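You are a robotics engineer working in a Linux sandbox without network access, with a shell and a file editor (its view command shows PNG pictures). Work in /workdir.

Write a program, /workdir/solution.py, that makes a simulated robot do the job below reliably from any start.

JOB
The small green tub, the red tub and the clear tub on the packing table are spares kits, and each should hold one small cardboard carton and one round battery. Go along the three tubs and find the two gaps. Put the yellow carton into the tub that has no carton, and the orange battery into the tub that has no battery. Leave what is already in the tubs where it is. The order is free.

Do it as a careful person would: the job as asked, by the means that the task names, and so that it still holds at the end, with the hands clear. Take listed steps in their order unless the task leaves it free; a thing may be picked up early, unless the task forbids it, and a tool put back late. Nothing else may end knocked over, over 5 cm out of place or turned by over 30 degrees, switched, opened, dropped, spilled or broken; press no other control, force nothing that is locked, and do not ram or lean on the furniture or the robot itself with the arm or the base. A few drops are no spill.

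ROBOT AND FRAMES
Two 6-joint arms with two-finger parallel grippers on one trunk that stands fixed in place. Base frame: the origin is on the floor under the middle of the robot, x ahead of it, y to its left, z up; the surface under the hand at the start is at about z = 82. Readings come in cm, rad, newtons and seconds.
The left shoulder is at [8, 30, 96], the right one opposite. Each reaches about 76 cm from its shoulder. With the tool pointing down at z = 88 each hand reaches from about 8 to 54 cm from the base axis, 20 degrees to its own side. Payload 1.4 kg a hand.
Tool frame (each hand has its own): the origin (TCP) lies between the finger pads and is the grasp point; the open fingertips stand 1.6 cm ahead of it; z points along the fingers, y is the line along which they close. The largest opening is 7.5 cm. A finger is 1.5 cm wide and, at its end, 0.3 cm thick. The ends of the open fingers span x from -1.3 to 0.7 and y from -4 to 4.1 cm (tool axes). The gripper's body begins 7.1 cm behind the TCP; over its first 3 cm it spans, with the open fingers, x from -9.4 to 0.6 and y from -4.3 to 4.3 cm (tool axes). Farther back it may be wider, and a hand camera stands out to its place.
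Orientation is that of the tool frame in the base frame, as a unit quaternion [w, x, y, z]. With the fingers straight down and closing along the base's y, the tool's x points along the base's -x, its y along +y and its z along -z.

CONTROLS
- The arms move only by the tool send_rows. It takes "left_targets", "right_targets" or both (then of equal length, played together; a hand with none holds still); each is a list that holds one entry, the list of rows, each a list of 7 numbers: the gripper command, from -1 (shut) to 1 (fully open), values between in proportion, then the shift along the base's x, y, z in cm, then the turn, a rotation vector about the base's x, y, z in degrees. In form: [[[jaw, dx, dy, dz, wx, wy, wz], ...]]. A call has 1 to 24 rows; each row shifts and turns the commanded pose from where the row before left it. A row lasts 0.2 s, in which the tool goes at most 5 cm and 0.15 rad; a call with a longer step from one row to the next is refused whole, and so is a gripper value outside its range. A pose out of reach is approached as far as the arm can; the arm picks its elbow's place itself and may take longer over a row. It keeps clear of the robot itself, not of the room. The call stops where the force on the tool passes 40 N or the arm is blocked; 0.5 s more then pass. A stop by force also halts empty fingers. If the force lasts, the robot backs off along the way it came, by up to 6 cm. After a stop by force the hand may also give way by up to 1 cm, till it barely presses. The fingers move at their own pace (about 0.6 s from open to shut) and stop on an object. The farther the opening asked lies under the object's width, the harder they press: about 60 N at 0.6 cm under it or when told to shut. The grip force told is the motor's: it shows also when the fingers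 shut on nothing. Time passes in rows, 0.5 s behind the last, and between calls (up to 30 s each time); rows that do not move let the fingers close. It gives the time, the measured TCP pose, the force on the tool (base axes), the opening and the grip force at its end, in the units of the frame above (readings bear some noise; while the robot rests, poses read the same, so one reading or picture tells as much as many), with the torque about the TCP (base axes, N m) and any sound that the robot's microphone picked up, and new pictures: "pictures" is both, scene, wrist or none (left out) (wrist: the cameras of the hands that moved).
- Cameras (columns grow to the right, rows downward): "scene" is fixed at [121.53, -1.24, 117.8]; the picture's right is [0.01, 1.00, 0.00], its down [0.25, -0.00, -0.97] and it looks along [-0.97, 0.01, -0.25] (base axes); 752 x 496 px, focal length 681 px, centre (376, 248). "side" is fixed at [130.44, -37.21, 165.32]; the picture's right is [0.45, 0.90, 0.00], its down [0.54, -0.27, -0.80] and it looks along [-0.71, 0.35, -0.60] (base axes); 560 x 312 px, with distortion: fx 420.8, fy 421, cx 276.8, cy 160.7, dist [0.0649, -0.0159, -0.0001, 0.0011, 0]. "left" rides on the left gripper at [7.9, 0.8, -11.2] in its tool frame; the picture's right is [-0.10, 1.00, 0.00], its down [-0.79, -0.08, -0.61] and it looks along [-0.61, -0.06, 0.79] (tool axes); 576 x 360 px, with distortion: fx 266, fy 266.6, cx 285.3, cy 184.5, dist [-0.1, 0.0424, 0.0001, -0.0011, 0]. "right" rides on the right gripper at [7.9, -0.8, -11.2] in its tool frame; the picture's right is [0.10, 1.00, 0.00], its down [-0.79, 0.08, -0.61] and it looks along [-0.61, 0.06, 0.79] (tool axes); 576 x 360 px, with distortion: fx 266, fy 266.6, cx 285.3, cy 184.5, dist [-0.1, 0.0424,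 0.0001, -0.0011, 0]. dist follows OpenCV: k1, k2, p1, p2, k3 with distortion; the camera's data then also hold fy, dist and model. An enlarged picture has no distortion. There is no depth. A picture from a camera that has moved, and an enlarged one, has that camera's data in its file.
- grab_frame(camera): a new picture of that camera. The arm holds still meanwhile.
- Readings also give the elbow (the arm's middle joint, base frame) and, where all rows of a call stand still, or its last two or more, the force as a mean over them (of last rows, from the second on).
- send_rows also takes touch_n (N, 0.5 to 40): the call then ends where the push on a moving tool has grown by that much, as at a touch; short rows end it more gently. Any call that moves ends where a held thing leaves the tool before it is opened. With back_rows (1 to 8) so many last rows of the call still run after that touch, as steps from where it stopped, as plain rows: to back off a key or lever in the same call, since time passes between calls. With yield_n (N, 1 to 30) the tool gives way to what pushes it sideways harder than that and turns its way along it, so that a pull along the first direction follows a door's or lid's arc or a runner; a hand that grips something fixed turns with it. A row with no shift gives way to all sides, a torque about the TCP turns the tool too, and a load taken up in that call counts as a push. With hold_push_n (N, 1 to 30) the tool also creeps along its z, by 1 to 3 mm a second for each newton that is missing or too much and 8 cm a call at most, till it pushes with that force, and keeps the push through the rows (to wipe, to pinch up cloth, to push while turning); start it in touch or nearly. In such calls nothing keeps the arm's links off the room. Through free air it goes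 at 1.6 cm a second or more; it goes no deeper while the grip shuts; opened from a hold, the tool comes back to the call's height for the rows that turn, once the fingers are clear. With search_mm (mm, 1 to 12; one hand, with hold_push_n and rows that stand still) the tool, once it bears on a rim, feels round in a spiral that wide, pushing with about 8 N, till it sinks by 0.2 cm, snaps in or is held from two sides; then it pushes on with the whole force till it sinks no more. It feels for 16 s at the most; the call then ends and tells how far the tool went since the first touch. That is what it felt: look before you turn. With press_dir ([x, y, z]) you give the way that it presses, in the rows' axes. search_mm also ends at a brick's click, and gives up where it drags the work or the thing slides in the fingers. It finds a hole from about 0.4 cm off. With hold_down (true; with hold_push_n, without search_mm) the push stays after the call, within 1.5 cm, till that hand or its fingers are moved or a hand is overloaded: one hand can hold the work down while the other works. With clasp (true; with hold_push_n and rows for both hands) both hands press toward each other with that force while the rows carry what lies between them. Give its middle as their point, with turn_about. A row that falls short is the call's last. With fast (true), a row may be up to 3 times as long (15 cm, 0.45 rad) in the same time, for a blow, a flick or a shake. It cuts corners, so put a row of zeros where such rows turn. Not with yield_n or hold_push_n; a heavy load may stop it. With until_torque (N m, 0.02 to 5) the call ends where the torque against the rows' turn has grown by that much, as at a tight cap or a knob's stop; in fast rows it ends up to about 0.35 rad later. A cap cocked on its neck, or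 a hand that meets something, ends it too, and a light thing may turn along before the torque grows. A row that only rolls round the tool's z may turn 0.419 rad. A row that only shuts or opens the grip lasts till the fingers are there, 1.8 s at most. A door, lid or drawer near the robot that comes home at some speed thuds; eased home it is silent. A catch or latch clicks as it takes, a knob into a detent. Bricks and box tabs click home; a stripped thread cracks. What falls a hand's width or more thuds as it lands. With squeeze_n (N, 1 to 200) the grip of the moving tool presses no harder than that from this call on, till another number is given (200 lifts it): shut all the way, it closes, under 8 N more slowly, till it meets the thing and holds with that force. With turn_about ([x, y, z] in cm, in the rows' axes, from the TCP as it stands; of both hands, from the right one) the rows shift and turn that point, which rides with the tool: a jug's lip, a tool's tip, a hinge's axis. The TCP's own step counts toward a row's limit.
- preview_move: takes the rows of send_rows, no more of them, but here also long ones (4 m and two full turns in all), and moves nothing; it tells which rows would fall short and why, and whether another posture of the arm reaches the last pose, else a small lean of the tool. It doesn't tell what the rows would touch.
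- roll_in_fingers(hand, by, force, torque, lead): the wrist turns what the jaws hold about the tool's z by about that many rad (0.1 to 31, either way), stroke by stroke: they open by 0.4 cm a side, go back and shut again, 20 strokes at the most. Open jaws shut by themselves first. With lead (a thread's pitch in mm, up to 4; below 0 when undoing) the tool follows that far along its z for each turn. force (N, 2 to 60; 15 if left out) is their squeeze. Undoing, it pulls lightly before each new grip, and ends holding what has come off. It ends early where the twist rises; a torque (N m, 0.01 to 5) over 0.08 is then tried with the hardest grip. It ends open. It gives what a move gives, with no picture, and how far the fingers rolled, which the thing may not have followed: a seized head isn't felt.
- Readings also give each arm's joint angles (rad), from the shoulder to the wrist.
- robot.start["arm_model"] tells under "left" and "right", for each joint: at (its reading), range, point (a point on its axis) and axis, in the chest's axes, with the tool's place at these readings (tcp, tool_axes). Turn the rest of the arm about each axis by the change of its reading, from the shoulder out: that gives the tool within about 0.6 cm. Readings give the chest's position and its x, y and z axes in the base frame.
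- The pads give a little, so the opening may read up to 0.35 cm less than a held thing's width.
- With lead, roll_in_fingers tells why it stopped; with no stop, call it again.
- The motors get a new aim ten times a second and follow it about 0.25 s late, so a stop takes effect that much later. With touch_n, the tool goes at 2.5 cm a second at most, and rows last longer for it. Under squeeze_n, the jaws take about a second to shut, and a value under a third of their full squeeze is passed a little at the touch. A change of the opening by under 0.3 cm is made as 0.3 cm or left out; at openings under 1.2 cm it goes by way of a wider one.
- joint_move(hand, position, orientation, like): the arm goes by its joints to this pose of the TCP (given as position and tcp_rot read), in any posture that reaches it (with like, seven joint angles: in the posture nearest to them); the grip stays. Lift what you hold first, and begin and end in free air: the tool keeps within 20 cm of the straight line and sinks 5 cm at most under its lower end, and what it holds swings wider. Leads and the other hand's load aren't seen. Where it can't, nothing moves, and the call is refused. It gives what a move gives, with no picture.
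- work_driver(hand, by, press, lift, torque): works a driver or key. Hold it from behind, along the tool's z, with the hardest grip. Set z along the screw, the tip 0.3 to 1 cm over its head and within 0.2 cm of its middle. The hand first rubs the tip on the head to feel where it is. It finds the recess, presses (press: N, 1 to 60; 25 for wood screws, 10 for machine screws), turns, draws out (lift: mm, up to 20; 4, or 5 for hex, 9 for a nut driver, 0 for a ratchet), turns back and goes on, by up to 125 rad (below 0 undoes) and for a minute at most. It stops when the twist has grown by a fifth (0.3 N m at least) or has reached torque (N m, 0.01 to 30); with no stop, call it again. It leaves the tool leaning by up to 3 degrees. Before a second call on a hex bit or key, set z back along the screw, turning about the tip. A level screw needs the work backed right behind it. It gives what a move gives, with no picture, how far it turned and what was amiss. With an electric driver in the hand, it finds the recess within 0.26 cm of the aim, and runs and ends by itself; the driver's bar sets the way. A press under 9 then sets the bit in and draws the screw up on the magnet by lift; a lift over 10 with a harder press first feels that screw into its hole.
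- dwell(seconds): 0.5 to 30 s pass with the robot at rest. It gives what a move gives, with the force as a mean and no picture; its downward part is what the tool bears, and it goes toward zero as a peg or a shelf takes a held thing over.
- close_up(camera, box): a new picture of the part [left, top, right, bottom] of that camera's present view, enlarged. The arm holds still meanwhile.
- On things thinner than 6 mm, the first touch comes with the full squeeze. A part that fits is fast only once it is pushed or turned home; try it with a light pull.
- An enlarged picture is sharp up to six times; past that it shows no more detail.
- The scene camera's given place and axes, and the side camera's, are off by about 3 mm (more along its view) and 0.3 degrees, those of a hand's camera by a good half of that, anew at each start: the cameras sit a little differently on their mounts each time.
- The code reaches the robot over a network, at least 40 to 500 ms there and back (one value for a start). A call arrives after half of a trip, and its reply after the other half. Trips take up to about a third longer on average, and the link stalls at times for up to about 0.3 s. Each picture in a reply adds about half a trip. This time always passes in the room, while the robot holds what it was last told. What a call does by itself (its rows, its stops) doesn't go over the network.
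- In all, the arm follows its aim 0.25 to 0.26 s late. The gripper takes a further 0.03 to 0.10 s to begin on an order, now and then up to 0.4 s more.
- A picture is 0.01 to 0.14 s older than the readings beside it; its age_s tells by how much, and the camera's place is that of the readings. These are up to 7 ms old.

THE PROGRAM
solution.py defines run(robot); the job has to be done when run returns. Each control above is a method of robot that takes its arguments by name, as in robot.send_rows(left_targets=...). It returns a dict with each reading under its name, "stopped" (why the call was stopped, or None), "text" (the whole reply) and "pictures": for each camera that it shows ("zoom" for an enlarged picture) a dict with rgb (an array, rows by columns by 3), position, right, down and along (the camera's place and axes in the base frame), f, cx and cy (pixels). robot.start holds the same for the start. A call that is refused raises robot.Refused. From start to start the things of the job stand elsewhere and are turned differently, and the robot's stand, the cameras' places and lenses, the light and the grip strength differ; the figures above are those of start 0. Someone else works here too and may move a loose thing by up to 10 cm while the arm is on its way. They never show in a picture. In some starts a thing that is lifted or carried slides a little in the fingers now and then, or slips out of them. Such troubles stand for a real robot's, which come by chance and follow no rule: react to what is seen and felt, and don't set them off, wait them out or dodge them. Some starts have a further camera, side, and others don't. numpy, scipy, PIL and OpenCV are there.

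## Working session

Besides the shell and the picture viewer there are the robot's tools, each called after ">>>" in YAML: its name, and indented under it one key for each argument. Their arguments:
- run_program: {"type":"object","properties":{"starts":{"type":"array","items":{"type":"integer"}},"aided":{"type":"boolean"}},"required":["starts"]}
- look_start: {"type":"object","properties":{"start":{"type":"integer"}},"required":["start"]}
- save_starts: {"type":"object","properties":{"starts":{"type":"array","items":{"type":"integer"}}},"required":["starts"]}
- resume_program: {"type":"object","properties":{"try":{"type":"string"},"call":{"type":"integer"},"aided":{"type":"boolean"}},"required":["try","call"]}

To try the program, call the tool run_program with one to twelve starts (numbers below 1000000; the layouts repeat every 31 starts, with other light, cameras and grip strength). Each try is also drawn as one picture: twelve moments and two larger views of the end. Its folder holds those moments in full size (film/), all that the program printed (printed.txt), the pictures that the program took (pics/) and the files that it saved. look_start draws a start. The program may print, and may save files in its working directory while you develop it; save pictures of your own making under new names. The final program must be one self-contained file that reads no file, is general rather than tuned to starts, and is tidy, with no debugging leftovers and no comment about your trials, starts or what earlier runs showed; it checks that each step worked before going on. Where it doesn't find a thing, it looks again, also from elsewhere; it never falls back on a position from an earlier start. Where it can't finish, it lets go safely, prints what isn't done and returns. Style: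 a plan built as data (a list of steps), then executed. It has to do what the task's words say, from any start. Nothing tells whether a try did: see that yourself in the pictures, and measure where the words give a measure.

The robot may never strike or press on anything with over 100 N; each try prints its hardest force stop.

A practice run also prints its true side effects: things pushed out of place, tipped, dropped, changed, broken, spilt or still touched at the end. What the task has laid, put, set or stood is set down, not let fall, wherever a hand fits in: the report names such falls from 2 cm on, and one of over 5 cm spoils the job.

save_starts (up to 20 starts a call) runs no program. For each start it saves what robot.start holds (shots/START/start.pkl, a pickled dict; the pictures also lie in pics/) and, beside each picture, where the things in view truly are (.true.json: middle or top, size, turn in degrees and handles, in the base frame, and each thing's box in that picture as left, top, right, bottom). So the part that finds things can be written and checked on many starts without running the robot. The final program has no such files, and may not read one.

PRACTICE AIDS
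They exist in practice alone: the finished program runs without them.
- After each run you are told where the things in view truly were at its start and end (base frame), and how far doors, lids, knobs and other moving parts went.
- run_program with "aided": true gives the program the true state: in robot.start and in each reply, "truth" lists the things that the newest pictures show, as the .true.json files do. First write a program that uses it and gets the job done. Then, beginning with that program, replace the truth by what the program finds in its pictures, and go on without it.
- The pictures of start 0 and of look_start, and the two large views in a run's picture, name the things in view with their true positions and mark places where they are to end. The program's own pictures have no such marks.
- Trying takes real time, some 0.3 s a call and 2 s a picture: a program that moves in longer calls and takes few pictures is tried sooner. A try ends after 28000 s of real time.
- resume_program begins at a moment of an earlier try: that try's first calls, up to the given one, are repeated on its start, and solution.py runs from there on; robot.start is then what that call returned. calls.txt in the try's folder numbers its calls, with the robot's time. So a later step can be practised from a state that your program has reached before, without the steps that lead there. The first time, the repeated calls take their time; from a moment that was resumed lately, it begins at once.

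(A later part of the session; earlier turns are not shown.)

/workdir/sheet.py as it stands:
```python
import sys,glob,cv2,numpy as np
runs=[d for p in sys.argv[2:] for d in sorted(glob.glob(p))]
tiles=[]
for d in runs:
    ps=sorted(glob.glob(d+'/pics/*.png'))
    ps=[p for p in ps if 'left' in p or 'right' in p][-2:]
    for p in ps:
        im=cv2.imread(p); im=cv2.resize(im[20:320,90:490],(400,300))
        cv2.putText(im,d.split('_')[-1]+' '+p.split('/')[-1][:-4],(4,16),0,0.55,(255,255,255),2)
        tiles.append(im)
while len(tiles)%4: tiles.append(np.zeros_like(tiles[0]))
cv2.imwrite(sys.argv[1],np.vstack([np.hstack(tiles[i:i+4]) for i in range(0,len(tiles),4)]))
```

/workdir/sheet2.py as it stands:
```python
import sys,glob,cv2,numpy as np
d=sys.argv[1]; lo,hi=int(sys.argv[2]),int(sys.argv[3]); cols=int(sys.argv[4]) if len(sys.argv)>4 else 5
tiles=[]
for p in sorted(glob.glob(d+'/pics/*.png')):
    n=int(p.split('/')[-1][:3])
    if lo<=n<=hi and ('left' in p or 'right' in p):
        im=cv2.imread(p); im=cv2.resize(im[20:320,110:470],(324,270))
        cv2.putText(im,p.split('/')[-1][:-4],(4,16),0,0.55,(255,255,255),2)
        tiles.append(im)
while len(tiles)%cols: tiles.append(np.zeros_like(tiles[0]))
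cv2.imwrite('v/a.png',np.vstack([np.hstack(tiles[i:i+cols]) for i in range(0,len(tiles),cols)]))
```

>>> run_program:
  starts: [108,109,110,111,112,113,114,117,118,119]
  aided: false

```text
start 108: the program ran to its end; ended at 293 s after 144 calls; force stops 0; side effects: none; picture: runs/017_start108/film.png
truly, at the start (base frame, cm): valve carton middle [45.1, 7.4, 83.4], turned 85.0 degrees; finished badge tub middle [63.7, -5.3, 83.7], turned 164.0 degrees; rechargeable cell middle [55.2, 19.2, 82.7], turned 18.0 degrees; weak valve tub middle [66.0, 15.0, 84.0], turned 90.0 degrees; postal scale tare button middle [53.7, -34.5, 85.6], slid to -0.0 (shut 0.0, open 0.2); postal scale on button middle [53.7, -19.5, 85.6], slid to -0.0 (shut 0.0, open 0.2); rechargeable cell middle [59.6, 30.0, 83.1], turned 90.0 degrees; postal scale middle [63.0, -27.0, 83.7], turned -90.0 degrees; food box middle [64.0, 30.0, 85.0], turned -180.0 degrees; scale pan middle [66.5, -27.0, 86.6], slid to -0.0 (shut -0.2, open 0.8); valve carton middle [66.5, 30.0, 83.8], turned 90.0 degrees; packed mailer middle [56.0, -52.0, 83.5], turned -86.0 degrees; valve carton middle [63.5, 15.0, 83.8], turned 90.0 degrees; rechargeable cell middle [60.8, -4.5, 83.1], turned 164.0 degrees; stationery drawer middle [62.2, -48.7, 69.8], slid to 0.0 (shut 0.0, open 33.6); mailer drawer middle [62.2, 10.0, 69.8], slid to 0.0 (shut 0.0, open 33.6)
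truly, at the end (base frame, cm): valve carton middle [65.0, -5.5, 83.8], turned 163.0 degrees; finished badge tub middle [64.0, -5.1, 83.7], turned 163.0 degrees; rechargeable cell middle [70.3, 16.5, 83.1], turned 155.0 degrees; weak valve tub middle [66.0, 15.0, 84.0], turned 90.0 degrees; postal scale tare button middle [53.7, -34.5, 85.6], slid to -0.0 (shut 0.0, open 0.2); postal scale on button middle [53.7, -19.5, 85.6], slid to -0.0 (shut 0.0, open 0.2); rechargeable cell middle [59.6, 30.0, 83.1], turned 90.0 degrees; packed mailer middle [56.0, -52.0, 83.5], turned -86.0 degrees; postal scale middle [63.0, -27.0, 83.7], turned -90.0 degrees; food box middle [64.0, 30.0, 85.0], turned -180.0 degrees; scale pan middle [66.5, -27.0, 86.6], slid to -0.0 (shut -0.2, open 0.8); valve carton middle [66.5, 30.0, 83.8], turned 90.0 degrees; valve carton middle [63.5, 15.0, 83.8], turned 90.0 degrees; self inking stamp middle [54.0, -70.0, 85.7], turned -90.0 degrees; stationery drawer middle [62.2, -48.7, 69.8], slid to 0.0 (shut 0.0, open 33.6)
truly, parts that move: postal scale tare button slides from 0 (shut) to 2 (open) mm: -0 at the start, -0 to -0 on the way, -0 at the end; postal scale on button slides from 0 (shut) to 2 (open) mm: -0 at the start, -0 to -0 on the way, -0 at the end; scale pan slides from -2 (shut) to 8 (open) mm: -0 at the start, -0 to -0 on the way, -0 at the end; stationery drawer slides from 0 (shut) to 336 (open) mm: 0 at the start, 0 to 0 on the way, 0 at the end; mailer drawer slides from 0 (shut) to 336 (open) mm: 0 at the start, 0 to 0 on the way, 0 at the end; upper die slides from -2 (shut) to 57 (open) mm: 55 at the start, 55 to 55 on the way, 55 at the end; sealer arm turns from 14 (shut) to 0 (open) degrees: 14 at the start, 14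 to 14 on the way, 14 at the end; sealer timer knob turns from 0 (shut) to 150 (open) degrees: 75 at the start, 75 to 75 on the way, 75 at the end
Done: find the three tubs
Done: look into the green tub
Done: look into the red tub
Done: look into the clear tub
The green tub has no carton.
Done: find the tub that has no carton
The red tub has no battery.
Done: find the tub that has no battery
Done: put the yellow carton into its tub
Done: put the orange battery into its tub
Done: see that the yellow carton is still in its tub
Done: move the hands clear

start 109: the program ran to its end; ended at 247 s after 129 calls; force stops 0; side effects: none; picture: runs/017_start109/film.png
truly, at the start (base frame, cm): valve carton middle [44.4, -15.5, 83.4], turned 25.0 degrees; finished badge tub middle [59.4, -13.5, 83.7], turned 12.0 degrees; rechargeable cell middle [52.3, 0.1, 82.7], turned -166.0 degrees; weak valve tub middle [66.0, 5.0, 84.0], turned 90.0 degrees; postal scale on button middle [53.7, -29.5, 85.6], slid to -0.0 (shut 0.0, open 0.2); postal scale tare button middle [53.7, -44.5, 85.6], slid to -0.0 (shut 0.0, open 0.2); rechargeable cell middle [59.6, 20.0, 83.1], turned 90.0 degrees; postal scale middle [63.0, -37.0, 83.7], turned -90.0 degrees; food box middle [64.0, 20.0, 85.0], turned -180.0 degrees; scale pan middle [66.5, -37.0, 86.6], slid to -0.0 (shut -0.2, open 0.8); valve carton middle [66.5, 20.0, 83.8], turned 90.0 degrees; rechargeable cell middle [62.3, -12.9, 83.1], turned 12.0 degrees; valve carton middle [63.5, 5.0, 83.8], turned 90.0 degrees; packed mailer middle [56.0, -62.0, 83.5], turned -86.0 degrees; upper die middle [79.5, 27.0, 93.9], slid to 5.5 (shut -0.2, open 5.7); badge drawer middle [62.2, 58.7, 69.8], slid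 to 0.0 (shut 0.0, open 33.6)
truly, at the end (base frame, cm): valve carton middle [57.3, -13.6, 83.8], turned 13.0 degrees; finished badge tub middle [59.3, -13.5, 83.7], turned 12.0 degrees; rechargeable cell middle [71.6, 5.8, 83.1], turned 177.0 degrees; weak valve tub middle [66.0, 5.0, 84.0], turned 90.0 degrees; postal scale on button middle [53.7, -29.5, 85.6], slid to -0.0 (shut 0.0, open 0.2); postal scale tare button middle [53.7, -44.5, 85.6], slid to -0.0 (shut 0.0, open 0.2); postal scale middle [63.0, -37.0, 83.7], turned -90.0 degrees; rechargeable cell middle [59.6, 20.0, 83.1], turned 90.0 degrees; scale pan middle [66.5, -37.0, 86.6], slid to -0.0 (shut -0.2, open 0.8); packed mailer middle [56.0, -62.0, 83.5], turned -86.0 degrees; food box middle [64.0, 20.0, 85.0], turned -180.0 degrees; rechargeable cell middle [62.3, -12.8, 83.1], turned 12.0 degrees; valve carton middle [66.5, 20.0, 83.8], turned 90.0 degrees
truly, parts that move: postal scale on button slides from 0 (shut) to 2 (open) mm: -0 at the start, -0 to -0 on the way, -0 at the end; postal scale tare button slides from 0 (shut) to 2 (open) mm: -0 at the start, -0 to -0 on the way, -0 at the end; scale pan slides from -2 (shut) to 8 (open) mm: -0 at the start, -0 to -0 on the way, -0 at the end; upper die slides from -2 (shut) to 57 (open) mm: 55 at the start, 55 to 55 on the way, 55 at the end; badge drawer slides from 0 (shut) to 336 (open) mm: 0 at the start, 0 to 0 on the way, 0 at the end; mailer drawer slides from 0 (shut) to 336 (open) mm: 0 at the start, 0 to 0 on the way, 0 at the end; badge press lever turns from 55 (shut) to 0 (open) degrees: 55 at the start, 55 to 55 on the way, 55 at the end; label printer print button slides from 0 (shut) to 2 (open) mm: -0 at the start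, -0 to -0 on the way, -0 at the end
Done: find the three tubs
Done: look into the green tub
Done: look into the red tub
Done: look into the clear tub
The green tub has no carton.
Done: find the tub that has no carton
The red tub has no battery.
Done: find the tub that has no battery
Done: put the yellow carton into its tub
Done: put the orange battery into its tub
Done: see that the yellow carton is still in its tub
Done: move the hands clear

start 110: the program ran to its end; ended at 297 s after 141 calls; force stops 0; side effects: none; picture: runs/017_start110/film.png
truly, at the start (base frame, cm): valve carton middle [50.2, -11.4, 83.4], turned -132.0 degrees; finished badge tub middle [62.6, -9.8, 83.7], turned -88.0 degrees; rechargeable cell middle [55.2, 7.3, 82.7], turned -92.0 degrees; weak valve tub middle [66.0, 10.0, 84.0], turned 90.0 degrees; postal scale on button middle [53.7, -24.5, 85.6], slid to -0.0 (shut 0.0, open 0.2); postal scale tare button middle [53.7, -39.5, 85.6], slid to -0.0 (shut 0.0, open 0.2); rechargeable cell middle [59.6, 25.0, 83.1], turned 90.0 degrees; postal scale middle [63.0, -32.0, 83.7], turned -90.0 degrees; food box middle [64.0, 25.0, 85.0], turned -180.0 degrees; scale pan middle [66.5, -32.0, 86.6], slid to -0.0 (shut -0.2, open 0.8); valve carton middle [66.5, 25.0, 83.8], turned 90.0 degrees; rechargeable cell middle [62.7, -12.8, 83.1], turned -88.0 degrees; valve carton middle [63.5, 10.0, 83.8], turned 90.0 degrees; packed mailer middle [56.0, -57.0, 83.5], turned -86.0 degrees; stationery drawer middle [62.2, -53.7, 69.8], slid to 0.0 (shut 0.0, open 33.6); mailer drawer middle [62.2, 5.0, 69.8], slid to 0.0 (shut 0.0, open 33.6)
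truly, at the end (base frame, cm): valve carton middle [63.4, -8.6, 83.8], turned -125.0 degrees; finished badge tub middle [62.9, -9.9, 83.7], turned -88.0 degrees; rechargeable cell middle [71.1, 9.8, 83.1], turned -179.0 degrees; weak valve tub middle [66.0, 10.0, 84.0], turned 90.0 degrees; postal scale tare button middle [53.7, -39.5, 85.6], slid to -0.0 (shut 0.0, open 0.2); postal scale on button middle [53.7, -24.5, 85.6], slid to -0.0 (shut 0.0, open 0.2); rechargeable cell middle [59.6, 25.0, 83.1], turned 90.0 degrees; postal scale middle [63.0, -32.0, 83.7], turned -90.0 degrees; packed mailer middle [56.0, -57.0, 83.5], turned -86.0 degrees; food box middle [64.0, 25.0, 85.0], turned -180.0 degrees; scale pan middle [66.5, -32.0, 86.6], slid to -0.0 (shut -0.2, open 0.8); valve carton middle [66.5, 25.0, 83.8], turned 90.0 degrees; rechargeable cell middle [63.0, -12.9, 83.1], turned -88.0 degrees; valve carton middle [63.5, 10.0, 83.8], turned 90.0 degrees; stationery drawer middle [62.2, -53.7, 69.8], slid to 0.0 (shut 0.0, open 33.6)
truly, parts that move: postal scale on button slides from 0 (shut) to 2 (open) mm: -0 at the start, -0 to -0 on the way, -0 at the end; postal scale tare button slides from 0 (shut) to 2 (open) mm: -0 at the start, -0 to -0 on the way, -0 at the end; scale pan slides from -2 (shut) to 8 (open) mm: -0 at the start, -0 to -0 on the way, -0 at the end; stationery drawer slides from 0 (shut) to 336 (open) mm: 0 at the start, 0 to 0 on the way, 0 at the end; mailer drawer slides from 0 (shut) to 336 (open) mm: 0 at the start, 0 to 0 on the way, 0 at the end; upper die slides from -2 (shut) to 57 (open) mm: 55 at the start, 55 to 55 on the way, 55 at the end; label printer print button slides from 0 (shut) to 2 (open) mm: -0 at the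 start, -0 to -0 on the way, -0 at the end; sealer arm turns from 14 (shut) to 0 (open) degrees: 14 at the start, 14 to 14 on the way, 14 at the end
Done: find the three tubs
Done: look into the green tub
Done: look into the red tub
Done: look into the clear tub
The green tub has no carton.
Done: find the tub that has no carton
The red tub has no battery.
Done: find the tub that has no battery
Done: put the yellow carton into its tub
Done: put the orange battery into its tub
Done: see that the yellow carton is still in its tub
Done: move the hands clear

start 111: the program ran to its end; ended at 318 s after 152 calls; force stops 0; side effects: none; picture: runs/017_start111/film.png
truly, at the start (base frame, cm): valve carton middle [45.5, 6.7, 83.4], turned 36.0 degrees; finished badge tub middle [58.6, -3.3, 83.7], turned -123.0 degrees; rechargeable cell middle [46.8, 13.9, 82.7], turned 127.0 degrees; weak valve tub middle [61.0, 15.0, 84.0], turned 90.0 degrees; postal scale tare button middle [48.7, -34.5, 85.6], slid to -0.0 (shut 0.0, open 0.2); postal scale on button middle [48.7, -19.5, 85.6], slid to -0.0 (shut 0.0, open 0.2); rechargeable cell middle [54.6, 30.0, 83.1], turned 90.0 degrees; postal scale middle [58.0, -27.0, 83.7], turned -90.0 degrees; food box middle [59.0, 30.0, 85.0], turned -180.0 degrees; scale pan middle [61.5, -27.0, 86.6], slid to -0.0 (shut -0.2, open 0.8); valve carton middle [61.5, 30.0, 83.8], turned 90.0 degrees; valve carton middle [58.5, 15.0, 83.8], turned 90.0 degrees; packed mailer middle [51.0, -52.0, 83.5], turned -86.0 degrees; rechargeable cell middle [57.0, -5.8, 83.1], turned -123.0 degrees; stationery drawer middle [57.2, -48.7, 69.8], slid to 0.0 (shut 0.0, open 33.6); mailer drawer middle [57.2, 10.0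, 69.8], slid to 0.0 (shut 0.0, open 33.6)
truly, at the end (base frame, cm): valve carton middle [59.8, -2.0, 83.8], turned -121.0 degrees; finished badge tub middle [59.1, -3.2, 83.7], turned -122.0 degrees; rechargeable cell middle [65.7, 16.3, 83.1], turned 12.0 degrees; weak valve tub middle [60.8, 14.9, 84.0], turned 90.0 degrees; postal scale tare button middle [48.7, -34.5, 85.6], slid to -0.0 (shut 0.0, open 0.2); postal scale on button middle [48.7, -19.5, 85.6], slid to -0.0 (shut 0.0, open 0.2); rechargeable cell middle [54.6, 30.0, 83.1], turned 90.0 degrees; packed mailer middle [51.0, -52.0, 83.5], turned -86.0 degrees; postal scale middle [58.0, -27.0, 83.7], turned -90.0 degrees; food box middle [59.0, 30.0, 85.0], turned -180.0 degrees; scale pan middle [61.5, -27.0, 86.6], slid to -0.0 (shut -0.2, open 0.8); valve carton middle [61.5, 30.0, 83.8], turned 90.0 degrees; valve carton middle [58.4, 14.9, 83.8], turned 90.0 degrees; stationery drawer middle [57.2, -48.7, 69.8], slid to 0.0 (shut 0.0, open 33.6); self inking stamp middle [49.0, -70.0, 85.7], turned -90.0 degrees; rechargeable cell middle [57.5, -5.7, 83.1], turned -122.0 degrees
truly, parts that move: postal scale tare button slides from 0 (shut) to 2 (open) mm: -0 at the start, -0 to -0 on the way, -0 at the end; postal scale on button slides from 0 (shut) to 2 (open) mm: -0 at the start, -0 to -0 on the way, -0 at the end; scale pan slides from -2 (shut) to 8 (open) mm: -0 at the start, -0 to -0 on the way, -0 at the end; stationery drawer slides from 0 (shut) to 336 (open) mm: 0 at the start, 0 to 0 on the way, 0 at the end; mailer drawer slides from 0 (shut) to 336 (open) mm: 0 at the start, 0 to 0 on the way, 0 at the end; sealer arm turns from 14 (shut) to 0 (open) degrees: 14 at the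 start, 14 to 14 on the way, 14 at the end; upper die slides from -2 (shut) to 57 (open) mm: 55 at the start, 55 to 55 on the way, 55 at the end; label printer print button slides from 0 (shut) to 2 (open) mm: -0 at the start, -0 to -0 on the way, -0 at the end
Done: find the three tubs
Done: look into the green tub
Done: look into the red tub
Done: look into the clear tub
The green tub has no carton.
Done: find the tub that has no carton
The red tub has no battery.
Done: find the tub that has no battery
Done: put the yellow carton into its tub
Done: put the orange battery into its tub
Done: see that the yellow carton is still in its tub
Done: move the hands clear

start 112: the program ran to its end; ended at 374 s after 156 calls; force stops 0; side effects: none; picture: runs/017_start112/film.png
truly, at the start (base frame, cm): valve carton middle [46.7, -7.6, 83.4], turned 157.0 degrees; finished badge tub middle [63.0, -4.8, 83.7], turned -6.0 degrees; rechargeable cell middle [54.9, 21.9, 82.7], turned 126.0 degrees; weak valve tub middle [66.0, 15.0, 84.0], turned 90.0 degrees; postal scale tare button middle [53.7, -34.5, 85.6], slid to -0.0 (shut 0.0, open 0.2); postal scale on button middle [53.7, -19.5, 85.6], slid to -0.0 (shut 0.0, open 0.2); rechargeable cell middle [59.6, 30.0, 83.1], turned 90.0 degrees; postal scale middle [63.0, -27.0, 83.7], turned -90.0 degrees; food box middle [64.0, 30.0, 85.0], turned -180.0 degrees; scale pan middle [66.5, -27.0, 86.6], slid to -0.0 (shut -0.2, open 0.8); valve carton middle [66.5, 30.0, 83.8], turned 90.0 degrees; packed mailer middle [56.0, -52.0, 83.5], turned -86.0 degrees; valve carton middle [63.5, 15.0, 83.8], turned 90.0 degrees; stationery drawer middle [62.2, -48.7, 69.8], slid to 0.0 (shut 0.0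, open 33.6); mailer drawer middle [62.2, 10.0, 69.8], slid to 0.0 (shut 0.0, open 33.6); rechargeable cell middle [66.0, -5.1, 83.1], turned -6.0 degrees
truly, at the end (base frame, cm): valve carton middle [63.2, -5.4, 83.8], turned 174.0 degrees; finished badge tub middle [63.4, -5.2, 83.7], turned -5.0 degrees; rechargeable cell middle [72.0, 15.5, 83.1], turned 7.0 degrees; weak valve tub middle [66.4, 15.0, 84.0], turned 89.0 degrees; postal scale tare button middle [53.7, -34.5, 85.6], slid to -0.0 (shut 0.0, open 0.2); postal scale on button middle [53.7, -19.5, 85.6], slid to -0.0 (shut 0.0, open 0.2); packed mailer middle [56.0, -52.0, 83.5], turned -86.0 degrees; rechargeable cell middle [59.6, 30.0, 83.1], turned 90.0 degrees; postal scale middle [63.0, -27.0, 83.7], turned -90.0 degrees; food box middle [64.0, 30.0, 85.0], turned -180.0 degrees; scale pan middle [66.5, -27.0, 86.6], slid to -0.0 (shut -0.2, open 0.8); valve carton middle [66.5, 30.0, 83.8], turned 90.0 degrees; valve carton middle [63.8, 15.0, 83.8], turned 89.0 degrees; stationery drawer middle [62.2, -48.7, 69.8], slid to 0.0 (shut 0.0, open 33.6); self inking stamp middle [54.0, -70.0, 85.7], turned -90.0 degrees
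truly, parts that move: postal scale tare button slides from 0 (shut) to 2 (open) mm: -0 at the start, -0 to -0 on the way, -0 at the end; postal scale on button slides from 0 (shut) to 2 (open) mm: -0 at the start, -0 to -0 on the way, -0 at the end; scale pan slides from -2 (shut) to 8 (open) mm: -0 at the start, -0 to -0 on the way, -0 at the end; stationery drawer slides from 0 (shut) to 336 (open) mm: 0 at the start, 0 to 0 on the way, 0 at the end; mailer drawer slides from 0 (shut) to 336 (open) mm: 0 at the start, 0 to 0 on the way, 0 at the end; upper die slides from -2 (shut) to 57 (open) mm: 55 at the start, 55 to 55 on the way, 55 at the end; sealer arm turns from 14 (shut) to 0 (open) degrees: 14 at the start, 14 to 14 on the way, 14 at the end; sealer timer knob turns from 0 (shut) to 150 (open) degrees: 75 at the start, 75 to 75 on the way, 75 at the end
Done: find the three tubs
Done: look into the green tub
Done: look into the red tub
Done: look into the clear tub
The green tub has no carton.
Done: find the tub that has no carton
The red tub has no battery.
Done: find the tub that has no battery
Trouble: the yellow carton is not where it was
Done: put the yellow carton into its tub
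Done: put the orange battery into its tub
Done: see that the yellow carton is still in its tub
Done: move the hands clear

start 113: the program ran to its end; ended at 312 s after 133 calls; force stops 0; side effects: none; picture: runs/017_start113/film.png
truly, at the start (base frame, cm): valve carton middle [43.9, -11.4, 83.4], turned 0.0 degrees; finished badge tub middle [58.5, -14.8, 83.7], turned 11.0 degrees; rechargeable cell middle [39.1, 18.9, 82.7], turned -37.0 degrees; weak valve tub middle [61.0, 5.0, 84.0], turned 90.0 degrees; postal scale on button middle [48.7, -29.5, 85.6], slid to -0.0 (shut 0.0, open 0.2); postal scale tare button middle [48.7, -44.5, 85.6], slid to -0.0 (shut 0.0, open 0.2); rechargeable cell middle [54.6, 20.0, 83.1], turned 90.0 degrees; postal scale middle [58.0, -37.0, 83.7], turned -90.0 degrees; food box middle [59.0, 20.0, 85.0], turned -180.0 degrees; scale pan middle [61.5, -37.0, 86.6], slid to -0.0 (shut -0.2, open 0.8); valve carton middle [61.5, 20.0, 83.8], turned 90.0 degrees; rechargeable cell middle [61.4, -14.2, 83.1], turned 11.0 degrees; valve carton middle [58.5, 5.0, 83.8], turned 90.0 degrees; packed mailer middle [51.0, -62.0, 83.5], turned -86.0 degrees; upper die middle [74.5, 27.0, 93.9], slid to 5.5 (shut -0.2, open 5.7); stationery drawer middle [57.2, -58.7, 69.8], slid to 0.0 (shut 0.0, open 33.6)
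truly, at the end (base frame, cm): valve carton middle [56.8, -15.3, 83.8], turned -169.0 degrees; finished badge tub middle [58.5, -14.8, 83.7], turned 11.0 degrees; rechargeable cell middle [66.0, 6.3, 83.1], turned -18.0 degrees; weak valve tub middle [61.0, 5.0, 84.0], turned 90.0 degrees; postal scale on button middle [48.7, -29.5, 85.6], slid to -0.0 (shut 0.0, open 0.2); postal scale tare button middle [48.7, -44.5, 85.6], slid to -0.0 (shut 0.0, open 0.2); postal scale middle [58.0, -37.0, 83.7], turned -90.0 degrees; rechargeable cell middle [54.6, 20.0, 83.1], turned 90.0 degrees; scale pan middle [61.5, -37.0, 86.6], slid to -0.0 (shut -0.2, open 0.8); food box middle [59.0, 20.0, 85.0], turned -180.0 degrees; packed mailer middle [51.0, -62.0, 83.5], turned -86.0 degrees; valve carton middle [61.5, 20.0, 83.8], turned 90.0 degrees; rechargeable cell middle [61.5, -14.2, 83.1], turned 11.0 degrees; valve carton middle [58.5, 5.0, 83.8], turned 90.0 degrees; stationery drawer middle [57.2, -58.7, 69.8], slid to 0.0 (shut 0.0, open 33.6)
truly, parts that move: postal scale on button slides from 0 (shut) to 2 (open) mm: -0 at the start, -0 to -0 on the way, -0 at the end; postal scale tare button slides from 0 (shut) to 2 (open) mm: -0 at the start, -0 to -0 on the way, -0 at the end; scale pan slides from -2 (shut) to 8 (open) mm: -0 at the start, -0 to -0 on the way, -0 at the end; upper die slides from -2 (shut) to 57 (open) mm: 55 at the start, 55 to 55 on the way, 55 at the end; stationery drawer slides from 0 (shut) to 336 (open) mm: 0 at the start, 0 to 0 on the way, 0 at the end; badge drawer slides from 0 (shut) to 336 (open) mm: 0 at the start, 0 to 0 on the way, 0 at the end; badge press lever turns from 55 (shut) to 0 (open) degrees: 55 at the start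, 55 to 55 on the way, 55 at the end; mailer drawer slides from 0 (shut) to 336 (open) mm: 0 at the start, 0 to 0 on the way, 0 at the end
Done: find the three tubs
Done: look into the green tub
Done: look into the red tub
Done: look into the clear tub
The green tub has no carton.
Done: find the tub that has no carton
The red tub has no battery.
Done: find the tub that has no battery
Done: put the yellow carton into its tub
Done: put the orange battery into its tub
Done: see that the yellow carton is still in its tub
Done: move the hands clear

start 114: the program ran to its end; ended at 330 s after 146 calls; force stops 0; side effects: none; picture: runs/017_start114/film.png
truly, at the start (base frame, cm): valve carton middle [47.7, 6.2, 83.4], turned -26.0 degrees; finished badge tub middle [61.8, 0.2, 83.7], turned 69.0 degrees; rechargeable cell middle [55.0, 14.2, 82.7], turned -149.0 degrees; weak valve tub middle [66.0, 15.0, 84.0], turned 90.0 degrees; postal scale tare button middle [53.7, -34.5, 85.6], slid to -0.0 (shut 0.0, open 0.2); postal scale on button middle [53.7, -19.5, 85.6], slid to -0.0 (shut 0.0, open 0.2); rechargeable cell middle [59.6, 30.0, 83.1], turned 90.0 degrees; postal scale middle [63.0, -27.0, 83.7], turned -90.0 degrees; food box middle [64.0, 30.0, 85.0], turned -180.0 degrees; scale pan middle [66.5, -27.0, 86.6], slid to -0.0 (shut -0.2, open 0.8); valve carton middle [66.5, 30.0, 83.8], turned 90.0 degrees; packed mailer middle [56.0, -52.0, 83.5], turned -86.0 degrees; valve carton middle [63.5, 15.0, 83.8], turned 90.0 degrees; stationery drawer middle [62.2, -48.7, 69.8], slid to 0.0 (shut 0.0, open 33.6); mailer drawer middle [62.2, 10.0, 69.8], slid to 0.0 (shut 0.0, open 33.6); rechargeable cell middle [62.9, 3.0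, 83.1], turned 69.0 degrees
truly, at the end (base frame, cm): valve carton middle [62.0, -0.6, 83.8], turned 68.0 degrees; finished badge tub middle [62.0, 0.1, 83.7], turned 69.0 degrees; rechargeable cell middle [70.7, 13.4, 83.1], turned 171.0 degrees; weak valve tub middle [66.0, 15.0, 84.0], turned 90.0 degrees; postal scale tare button middle [53.7, -34.5, 85.6], slid to -0.0 (shut 0.0, open 0.2); postal scale on button middle [53.7, -19.5, 85.6], slid to -0.0 (shut 0.0, open 0.2); packed mailer middle [56.0, -52.0, 83.5], turned -86.0 degrees; rechargeable cell middle [59.6, 30.0, 83.1], turned 90.0 degrees; postal scale middle [63.0, -27.0, 83.7], turned -90.0 degrees; food box middle [64.0, 30.0, 85.0], turned -180.0 degrees; scale pan middle [66.5, -27.0, 86.6], slid to -0.0 (shut -0.2, open 0.8); valve carton middle [66.5, 30.0, 83.8], turned 90.0 degrees; valve carton middle [63.5, 15.0, 83.8], turned 90.0 degrees; stationery drawer middle [62.2, -48.7, 69.8], slid to 0.0 (shut 0.0, open 33.6); self inking stamp middle [54.0, -70.0, 85.7], turned -90.0 degrees
truly, parts that move: postal scale tare button slides from 0 (shut) to 2 (open) mm: -0 at the start, -0 to -0 on the way, -0 at the end; postal scale on button slides from 0 (shut) to 2 (open) mm: -0 at the start, -0 to -0 on the way, -0 at the end; scale pan slides from -2 (shut) to 8 (open) mm: -0 at the start, -0 to -0 on the way, -0 at the end; stationery drawer slides from 0 (shut) to 336 (open) mm: 0 at the start, 0 to 0 on the way, 0 at the end; mailer drawer slides from 0 (shut) to 336 (open) mm: 0 at the start, 0 to 0 on the way, 0 at the end; upper die slides from -2 (shut) to 57 (open) mm: 55 at the start, 55 to 55 on the way, 55 at the end; sealer arm turns from 14 (shut) to 0 (open) degrees: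 14 at the start, 14 to 14 on the way, 14 at the end; badge press lever turns from 55 (shut) to 0 (open) degrees: 55 at the start, 55 to 55 on the way, 55 at the end
Done: find the three tubs
Done: look into the green tub
Done: look into the red tub
Done: look into the clear tub
The green tub has no carton.
Done: find the tub that has no carton
The red tub has no battery.
Done: find the tub that has no battery
Done: put the yellow carton into its tub
Done: put the orange battery into its tub
Done: see that the yellow carton is still in its tub
Done: move the hands clear

start 117: the program ran to its end; ended at 346 s after 182 calls; force stops 0; side effects: none; picture: runs/017_start117/film.png
truly, at the start (base frame, cm): valve carton middle [54.0, -4.5, 83.4], turned -62.0 degrees; finished badge tub middle [66.0, -3.0, 83.7], turned 90.0 degrees; rechargeable cell middle [47.2, 19.5, 82.7], turned 64.0 degrees; weak valve tub middle [66.0, 15.0, 84.0], turned 90.0 degrees; postal scale tare button middle [53.7, -34.5, 85.6], slid to -0.0 (shut 0.0, open 0.2); postal scale on button middle [53.7, -19.5, 85.6], slid to -0.0 (shut 0.0, open 0.2); rechargeable cell middle [59.6, 30.0, 83.1], turned 90.0 degrees; postal scale middle [63.0, -27.0, 83.7], turned -90.0 degrees; food box middle [64.0, 30.0, 85.0], turned -180.0 degrees; scale pan middle [66.5, -27.0, 86.6], slid to -0.0 (shut -0.2, open 0.8); valve carton middle [66.5, 30.0, 83.8], turned 90.0 degrees; packed mailer middle [56.0, -52.0, 83.5], turned -86.0 degrees; valve carton middle [63.5, 15.0, 83.8], turned 90.0 degrees; stationery drawer middle [62.2, -48.7, 69.8], slid to 0.0 (shut 0.0, open 33.6); mailer drawer middle [62.2, 10.0, 69.8], slid to 0.0 (shut 0.0, open 33.6); cd case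 middle [72.5, -52.0, 85.6], turned -93.0 degrees
truly, at the end (base frame, cm): valve carton middle [65.9, -4.5, 83.8], turned -86.0 degrees; finished badge tub middle [66.0, -3.0, 83.7], turned 90.0 degrees; rechargeable cell middle [71.3, 16.2, 83.1], turned 164.0 degrees; weak valve tub middle [66.0, 15.0, 84.0], turned 90.0 degrees; postal scale tare button middle [53.7, -34.5, 85.6], slid to -0.0 (shut 0.0, open 0.2); postal scale on button middle [53.7, -19.5, 85.6], slid to -0.0 (shut 0.0, open 0.2); rechargeable cell middle [59.6, 30.0, 83.1], turned 90.0 degrees; packed mailer middle [56.0, -52.0, 83.5], turned -86.0 degrees; food box middle [64.0, 30.0, 85.0], turned -180.0 degrees; postal scale middle [63.0, -27.0, 83.7], turned -90.0 degrees; valve carton middle [66.5, 30.0, 83.8], turned 90.0 degrees; scale pan middle [66.5, -27.0, 86.6], slid to -0.0 (shut -0.2, open 0.8); valve carton middle [63.5, 15.0, 83.8], turned 90.0 degrees; self inking stamp middle [54.0, -70.0, 85.7], turned -90.0 degrees; stationery drawer middle [62.2, -48.7, 69.8], slid to 0.0 (shut 0.0, open 33.6)
truly, parts that move: postal scale tare button slides from 0 (shut) to 2 (open) mm: -0 at the start, -0 to -0 on the way, -0 at the end; postal scale on button slides from 0 (shut) to 2 (open) mm: -0 at the start, -0 to -0 on the way, -0 at the end; scale pan slides from -2 (shut) to 8 (open) mm: -0 at the start, -0 to -0 on the way, -0 at the end; stationery drawer slides from 0 (shut) to 336 (open) mm: 0 at the start, 0 to 0 on the way, 0 at the end; mailer drawer slides from 0 (shut) to 336 (open) mm: 0 at the start, 0 to 0 on the way, 0 at the end; badge press lever turns from 55 (shut) to 0 (open) degrees: 55 at the start, 55 to 55 on the way, 55 at the end; upper die slides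 from -2 (shut) to 57 (open) mm: 55 at the start, 55 to 55 on the way, 55 at the end; sealer arm turns from 14 (shut) to 0 (open) degrees: 14 at the start, 14 to 14 on the way, 14 at the end
Done: find the three tubs
Done: look into the green tub
Done: look into the red tub
Done: look into the clear tub
The green tub has no carton.
Done: find the tub that has no carton
The red tub has no battery.
Done: find the tub that has no battery
Trouble: the fingers shut to 3.1 cm, which is not the width of the yellow carton
Done: put the yellow carton into its tub
Done: put the orange battery into its tub
Done: see that the yellow carton is still in its tub
Done: move the hands clear

start 118: the program ran to its end; ended at 366 s after 148 calls; force stops 0; side effects: none; picture: runs/017_start118/film.png
truly, at the start (base frame, cm): valve carton middle [46.8, -20.4, 83.4], turned 55.0 degrees; finished badge tub middle [64.9, -11.3, 83.7], turned 85.0 degrees; rechargeable cell middle [50.9, 8.7, 82.7], turned -122.0 degrees; weak valve tub middle [66.0, 5.0, 84.0], turned 90.0 degrees; postal scale on button middle [53.7, -29.5, 85.6], slid to -0.0 (shut 0.0, open 0.2); postal scale tare button middle [53.7, -44.5, 85.6], slid to -0.0 (shut 0.0, open 0.2); rechargeable cell middle [59.6, 20.0, 83.1], turned 90.0 degrees; postal scale middle [63.0, -37.0, 83.7], turned -90.0 degrees; food box middle [64.0, 20.0, 85.0], turned -180.0 degrees; scale pan middle [66.5, -37.0, 86.6], slid to -0.0 (shut -0.2, open 0.8); valve carton middle [66.5, 20.0, 83.8], turned 90.0 degrees; rechargeable cell middle [65.1, -8.3, 83.1], turned 85.0 degrees; valve carton middle [63.5, 5.0, 83.8], turned 90.0 degrees; packed mailer middle [56.0, -62.0, 83.5], turned -86.0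 degrees; upper die middle [79.5, 27.0, 93.9], slid to 5.5 (shut -0.2, open 5.7); badge drawer middle [62.2, 58.7, 69.8], slid to 0.0 (shut 0.0, open 33.6)
truly, at the end (base frame, cm): valve carton middle [65.7, -13.2, 83.8], turned 89.0 degrees; finished badge tub middle [65.5, -11.0, 83.7], turned 87.0 degrees; rechargeable cell middle [71.1, 5.9, 83.1], turned -16.0 degrees; weak valve tub middle [66.2, 4.9, 84.0], turned 89.0 degrees; postal scale on button middle [53.7, -29.5, 85.6], slid to -0.0 (shut 0.0, open 0.2); postal scale tare button middle [53.7, -44.5, 85.6], slid to -0.0 (shut 0.0, open 0.2); postal scale middle [63.0, -37.0, 83.7], turned -90.0 degrees; rechargeable cell middle [59.6, 20.0, 83.1], turned 90.0 degrees; scale pan middle [66.5, -37.0, 86.6], slid to -0.0 (shut -0.2, open 0.8); packed mailer middle [56.0, -62.0, 83.5], turned -86.0 degrees; food box middle [64.0, 20.0, 85.0], turned -180.0 degrees; valve carton middle [66.5, 20.0, 83.8], turned 90.0 degrees
truly, parts that move: postal scale on button slides from 0 (shut) to 2 (open) mm: -0 at the start, -0 to -0 on the way, -0 at the end; postal scale tare button slides from 0 (shut) to 2 (open) mm: -0 at the start, -0 to -0 on the way, -0 at the end; scale pan slides from -2 (shut) to 8 (open) mm: -0 at the start, -0 to -0 on the way, -0 at the end; upper die slides from -2 (shut) to 57 (open) mm: 55 at the start, 55 to 55 on the way, 55 at the end; badge drawer slides from 0 (shut) to 336 (open) mm: 0 at the start, 0 to 0 on the way, 0 at the end; mailer drawer slides from 0 (shut) to 336 (open) mm: 0 at the start, 0 to 0 on the way, 0 at the end; badge press lever turns from 55 (shut) to 0 (open) degrees: 55 at the start, 55 to 55 on the way, 55 at the end; label printer print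 button slides from 0 (shut) to 2 (open) mm: -0 at the start, -0 to -0 on the way, -0 at the end
Done: find the three tubs
Done: look into the green tub
Done: look into the red tub
Done: look into the clear tub
The green tub has no carton.
Done: find the tub that has no carton
The red tub has no battery.
Done: find the tub that has no battery
Done: put the yellow carton into its tub
Trouble: the orange battery is not where it was
Done: put the orange battery into its tub
Done: see that the yellow carton is still in its tub
Done: move the hands clear

start 119: the program ran to its end; ended at 320 s after 156 calls; force stops 0; side effects: none; picture: runs/017_start119/film.png
truly, at the start (base frame, cm): valve carton middle [56.4, -7.1, 83.4], turned -145.0 degrees; finished badge tub middle [66.0, -13.0, 83.7], turned 90.0 degrees; rechargeable cell middle [44.1, 12.2, 82.7], turned 160.0 degrees; weak valve tub middle [66.0, 5.0, 84.0], turned 90.0 degrees; postal scale on button middle [53.7, -29.5, 85.6], slid to -0.0 (shut 0.0, open 0.2); postal scale tare button middle [53.7, -44.5, 85.6], slid to -0.0 (shut 0.0, open 0.2); rechargeable cell middle [59.6, 20.0, 83.1], turned 90.0 degrees; postal scale middle [63.0, -37.0, 83.7], turned -90.0 degrees; food box middle [64.0, 20.0, 85.0], turned -180.0 degrees; scale pan middle [66.5, -37.0, 86.6], slid to -0.0 (shut -0.2, open 0.8); valve carton middle [66.5, 20.0, 83.8], turned 90.0 degrees; rechargeable cell middle [66.0, -10.0, 83.1], turned 90.0 degrees; valve carton middle [63.5, 5.0, 83.8], turned 90.0 degrees; packed mailer middle [56.0, -62.0, 83.5], turned -86.0 degrees; upper die middle [79.5, 27.0, 93.9], slid to 5.5 (shut -0.2, open 5.7); stationery drawer middle [62.2, -58.7, 69.8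], slid to 0.0 (shut 0.0, open 33.6)
truly, at the end (base frame, cm): valve carton middle [66.3, -14.9, 83.8], turned -89.0 degrees; finished badge tub middle [66.1, -13.0, 83.7], turned 90.0 degrees; rechargeable cell middle [71.4, 5.9, 83.1], turned -6.0 degrees; weak valve tub middle [66.2, 4.9, 84.0], turned 90.0 degrees; postal scale on button middle [53.7, -29.5, 85.6], slid to -0.0 (shut 0.0, open 0.2); postal scale tare button middle [53.7, -44.5, 85.6], slid to -0.0 (shut 0.0, open 0.2); postal scale middle [63.0, -37.0, 83.7], turned -90.0 degrees; rechargeable cell middle [59.6, 20.0, 83.1], turned 90.0 degrees; scale pan middle [66.5, -37.0, 86.6], slid to -0.0 (shut -0.2, open 0.8); food box middle [64.0, 20.0, 85.0], turned -180.0 degrees; packed mailer middle [56.0, -62.0, 83.5], turned -86.0 degrees; valve carton middle [66.5, 20.0, 83.8], turned 90.0 degrees
truly, parts that move: postal scale on button slides from 0 (shut) to 2 (open) mm: -0 at the start, -0 to -0 on the way, -0 at the end; postal scale tare button slides from 0 (shut) to 2 (open) mm: -0 at the start, -0 to -0 on the way, -0 at the end; scale pan slides from -2 (shut) to 8 (open) mm: -0 at the start, -0 to -0 on the way, -0 at the end; upper die slides from -2 (shut) to 57 (open) mm: 55 at the start, 55 to 55 on the way, 55 at the end; stationery drawer slides from 0 (shut) to 336 (open) mm: 0 at the start, 0 to 0 on the way, 0 at the end; badge drawer slides from 0 (shut) to 336 (open) mm: 0 at the start, 0 to 0 on the way, 0 at the end; mailer drawer slides from 0 (shut) to 336 (open) mm: 0 at the start, 0 to 0 on the way, 0 at the end; badge press lever turns from 55 (shut) to 0 (open) degrees: 55 at the start, 55 to 55 on the way, 55 at the end
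Done: find the three tubs
Done: look into the green tub
Done: look into the red tub
Done: look into the clear tub
The green tub has no carton.
Done: find the tub that has no carton
The red tub has no battery.
Done: find the tub that has no battery
Trouble: the yellow carton or the green tub has shifted
Done: put the yellow carton into its tub
Done: put the orange battery into its tub
Done: see that the yellow carton is still in its tub
Done: move the hands clear
```

```bash
cd /workdir; python sheet.py v/s17.png 'runs/017_*'; python -c "
import cv2; im=cv2.imread('v/s17.png'); cv2.imwrite('v/s17.png',cv2.resize(im,None,fx=0.75,fy=0.75,interpolation=cv2.INTER_AREA))"; python sheet2.py runs/017_start117 36 100
```

```text
(no output)
```

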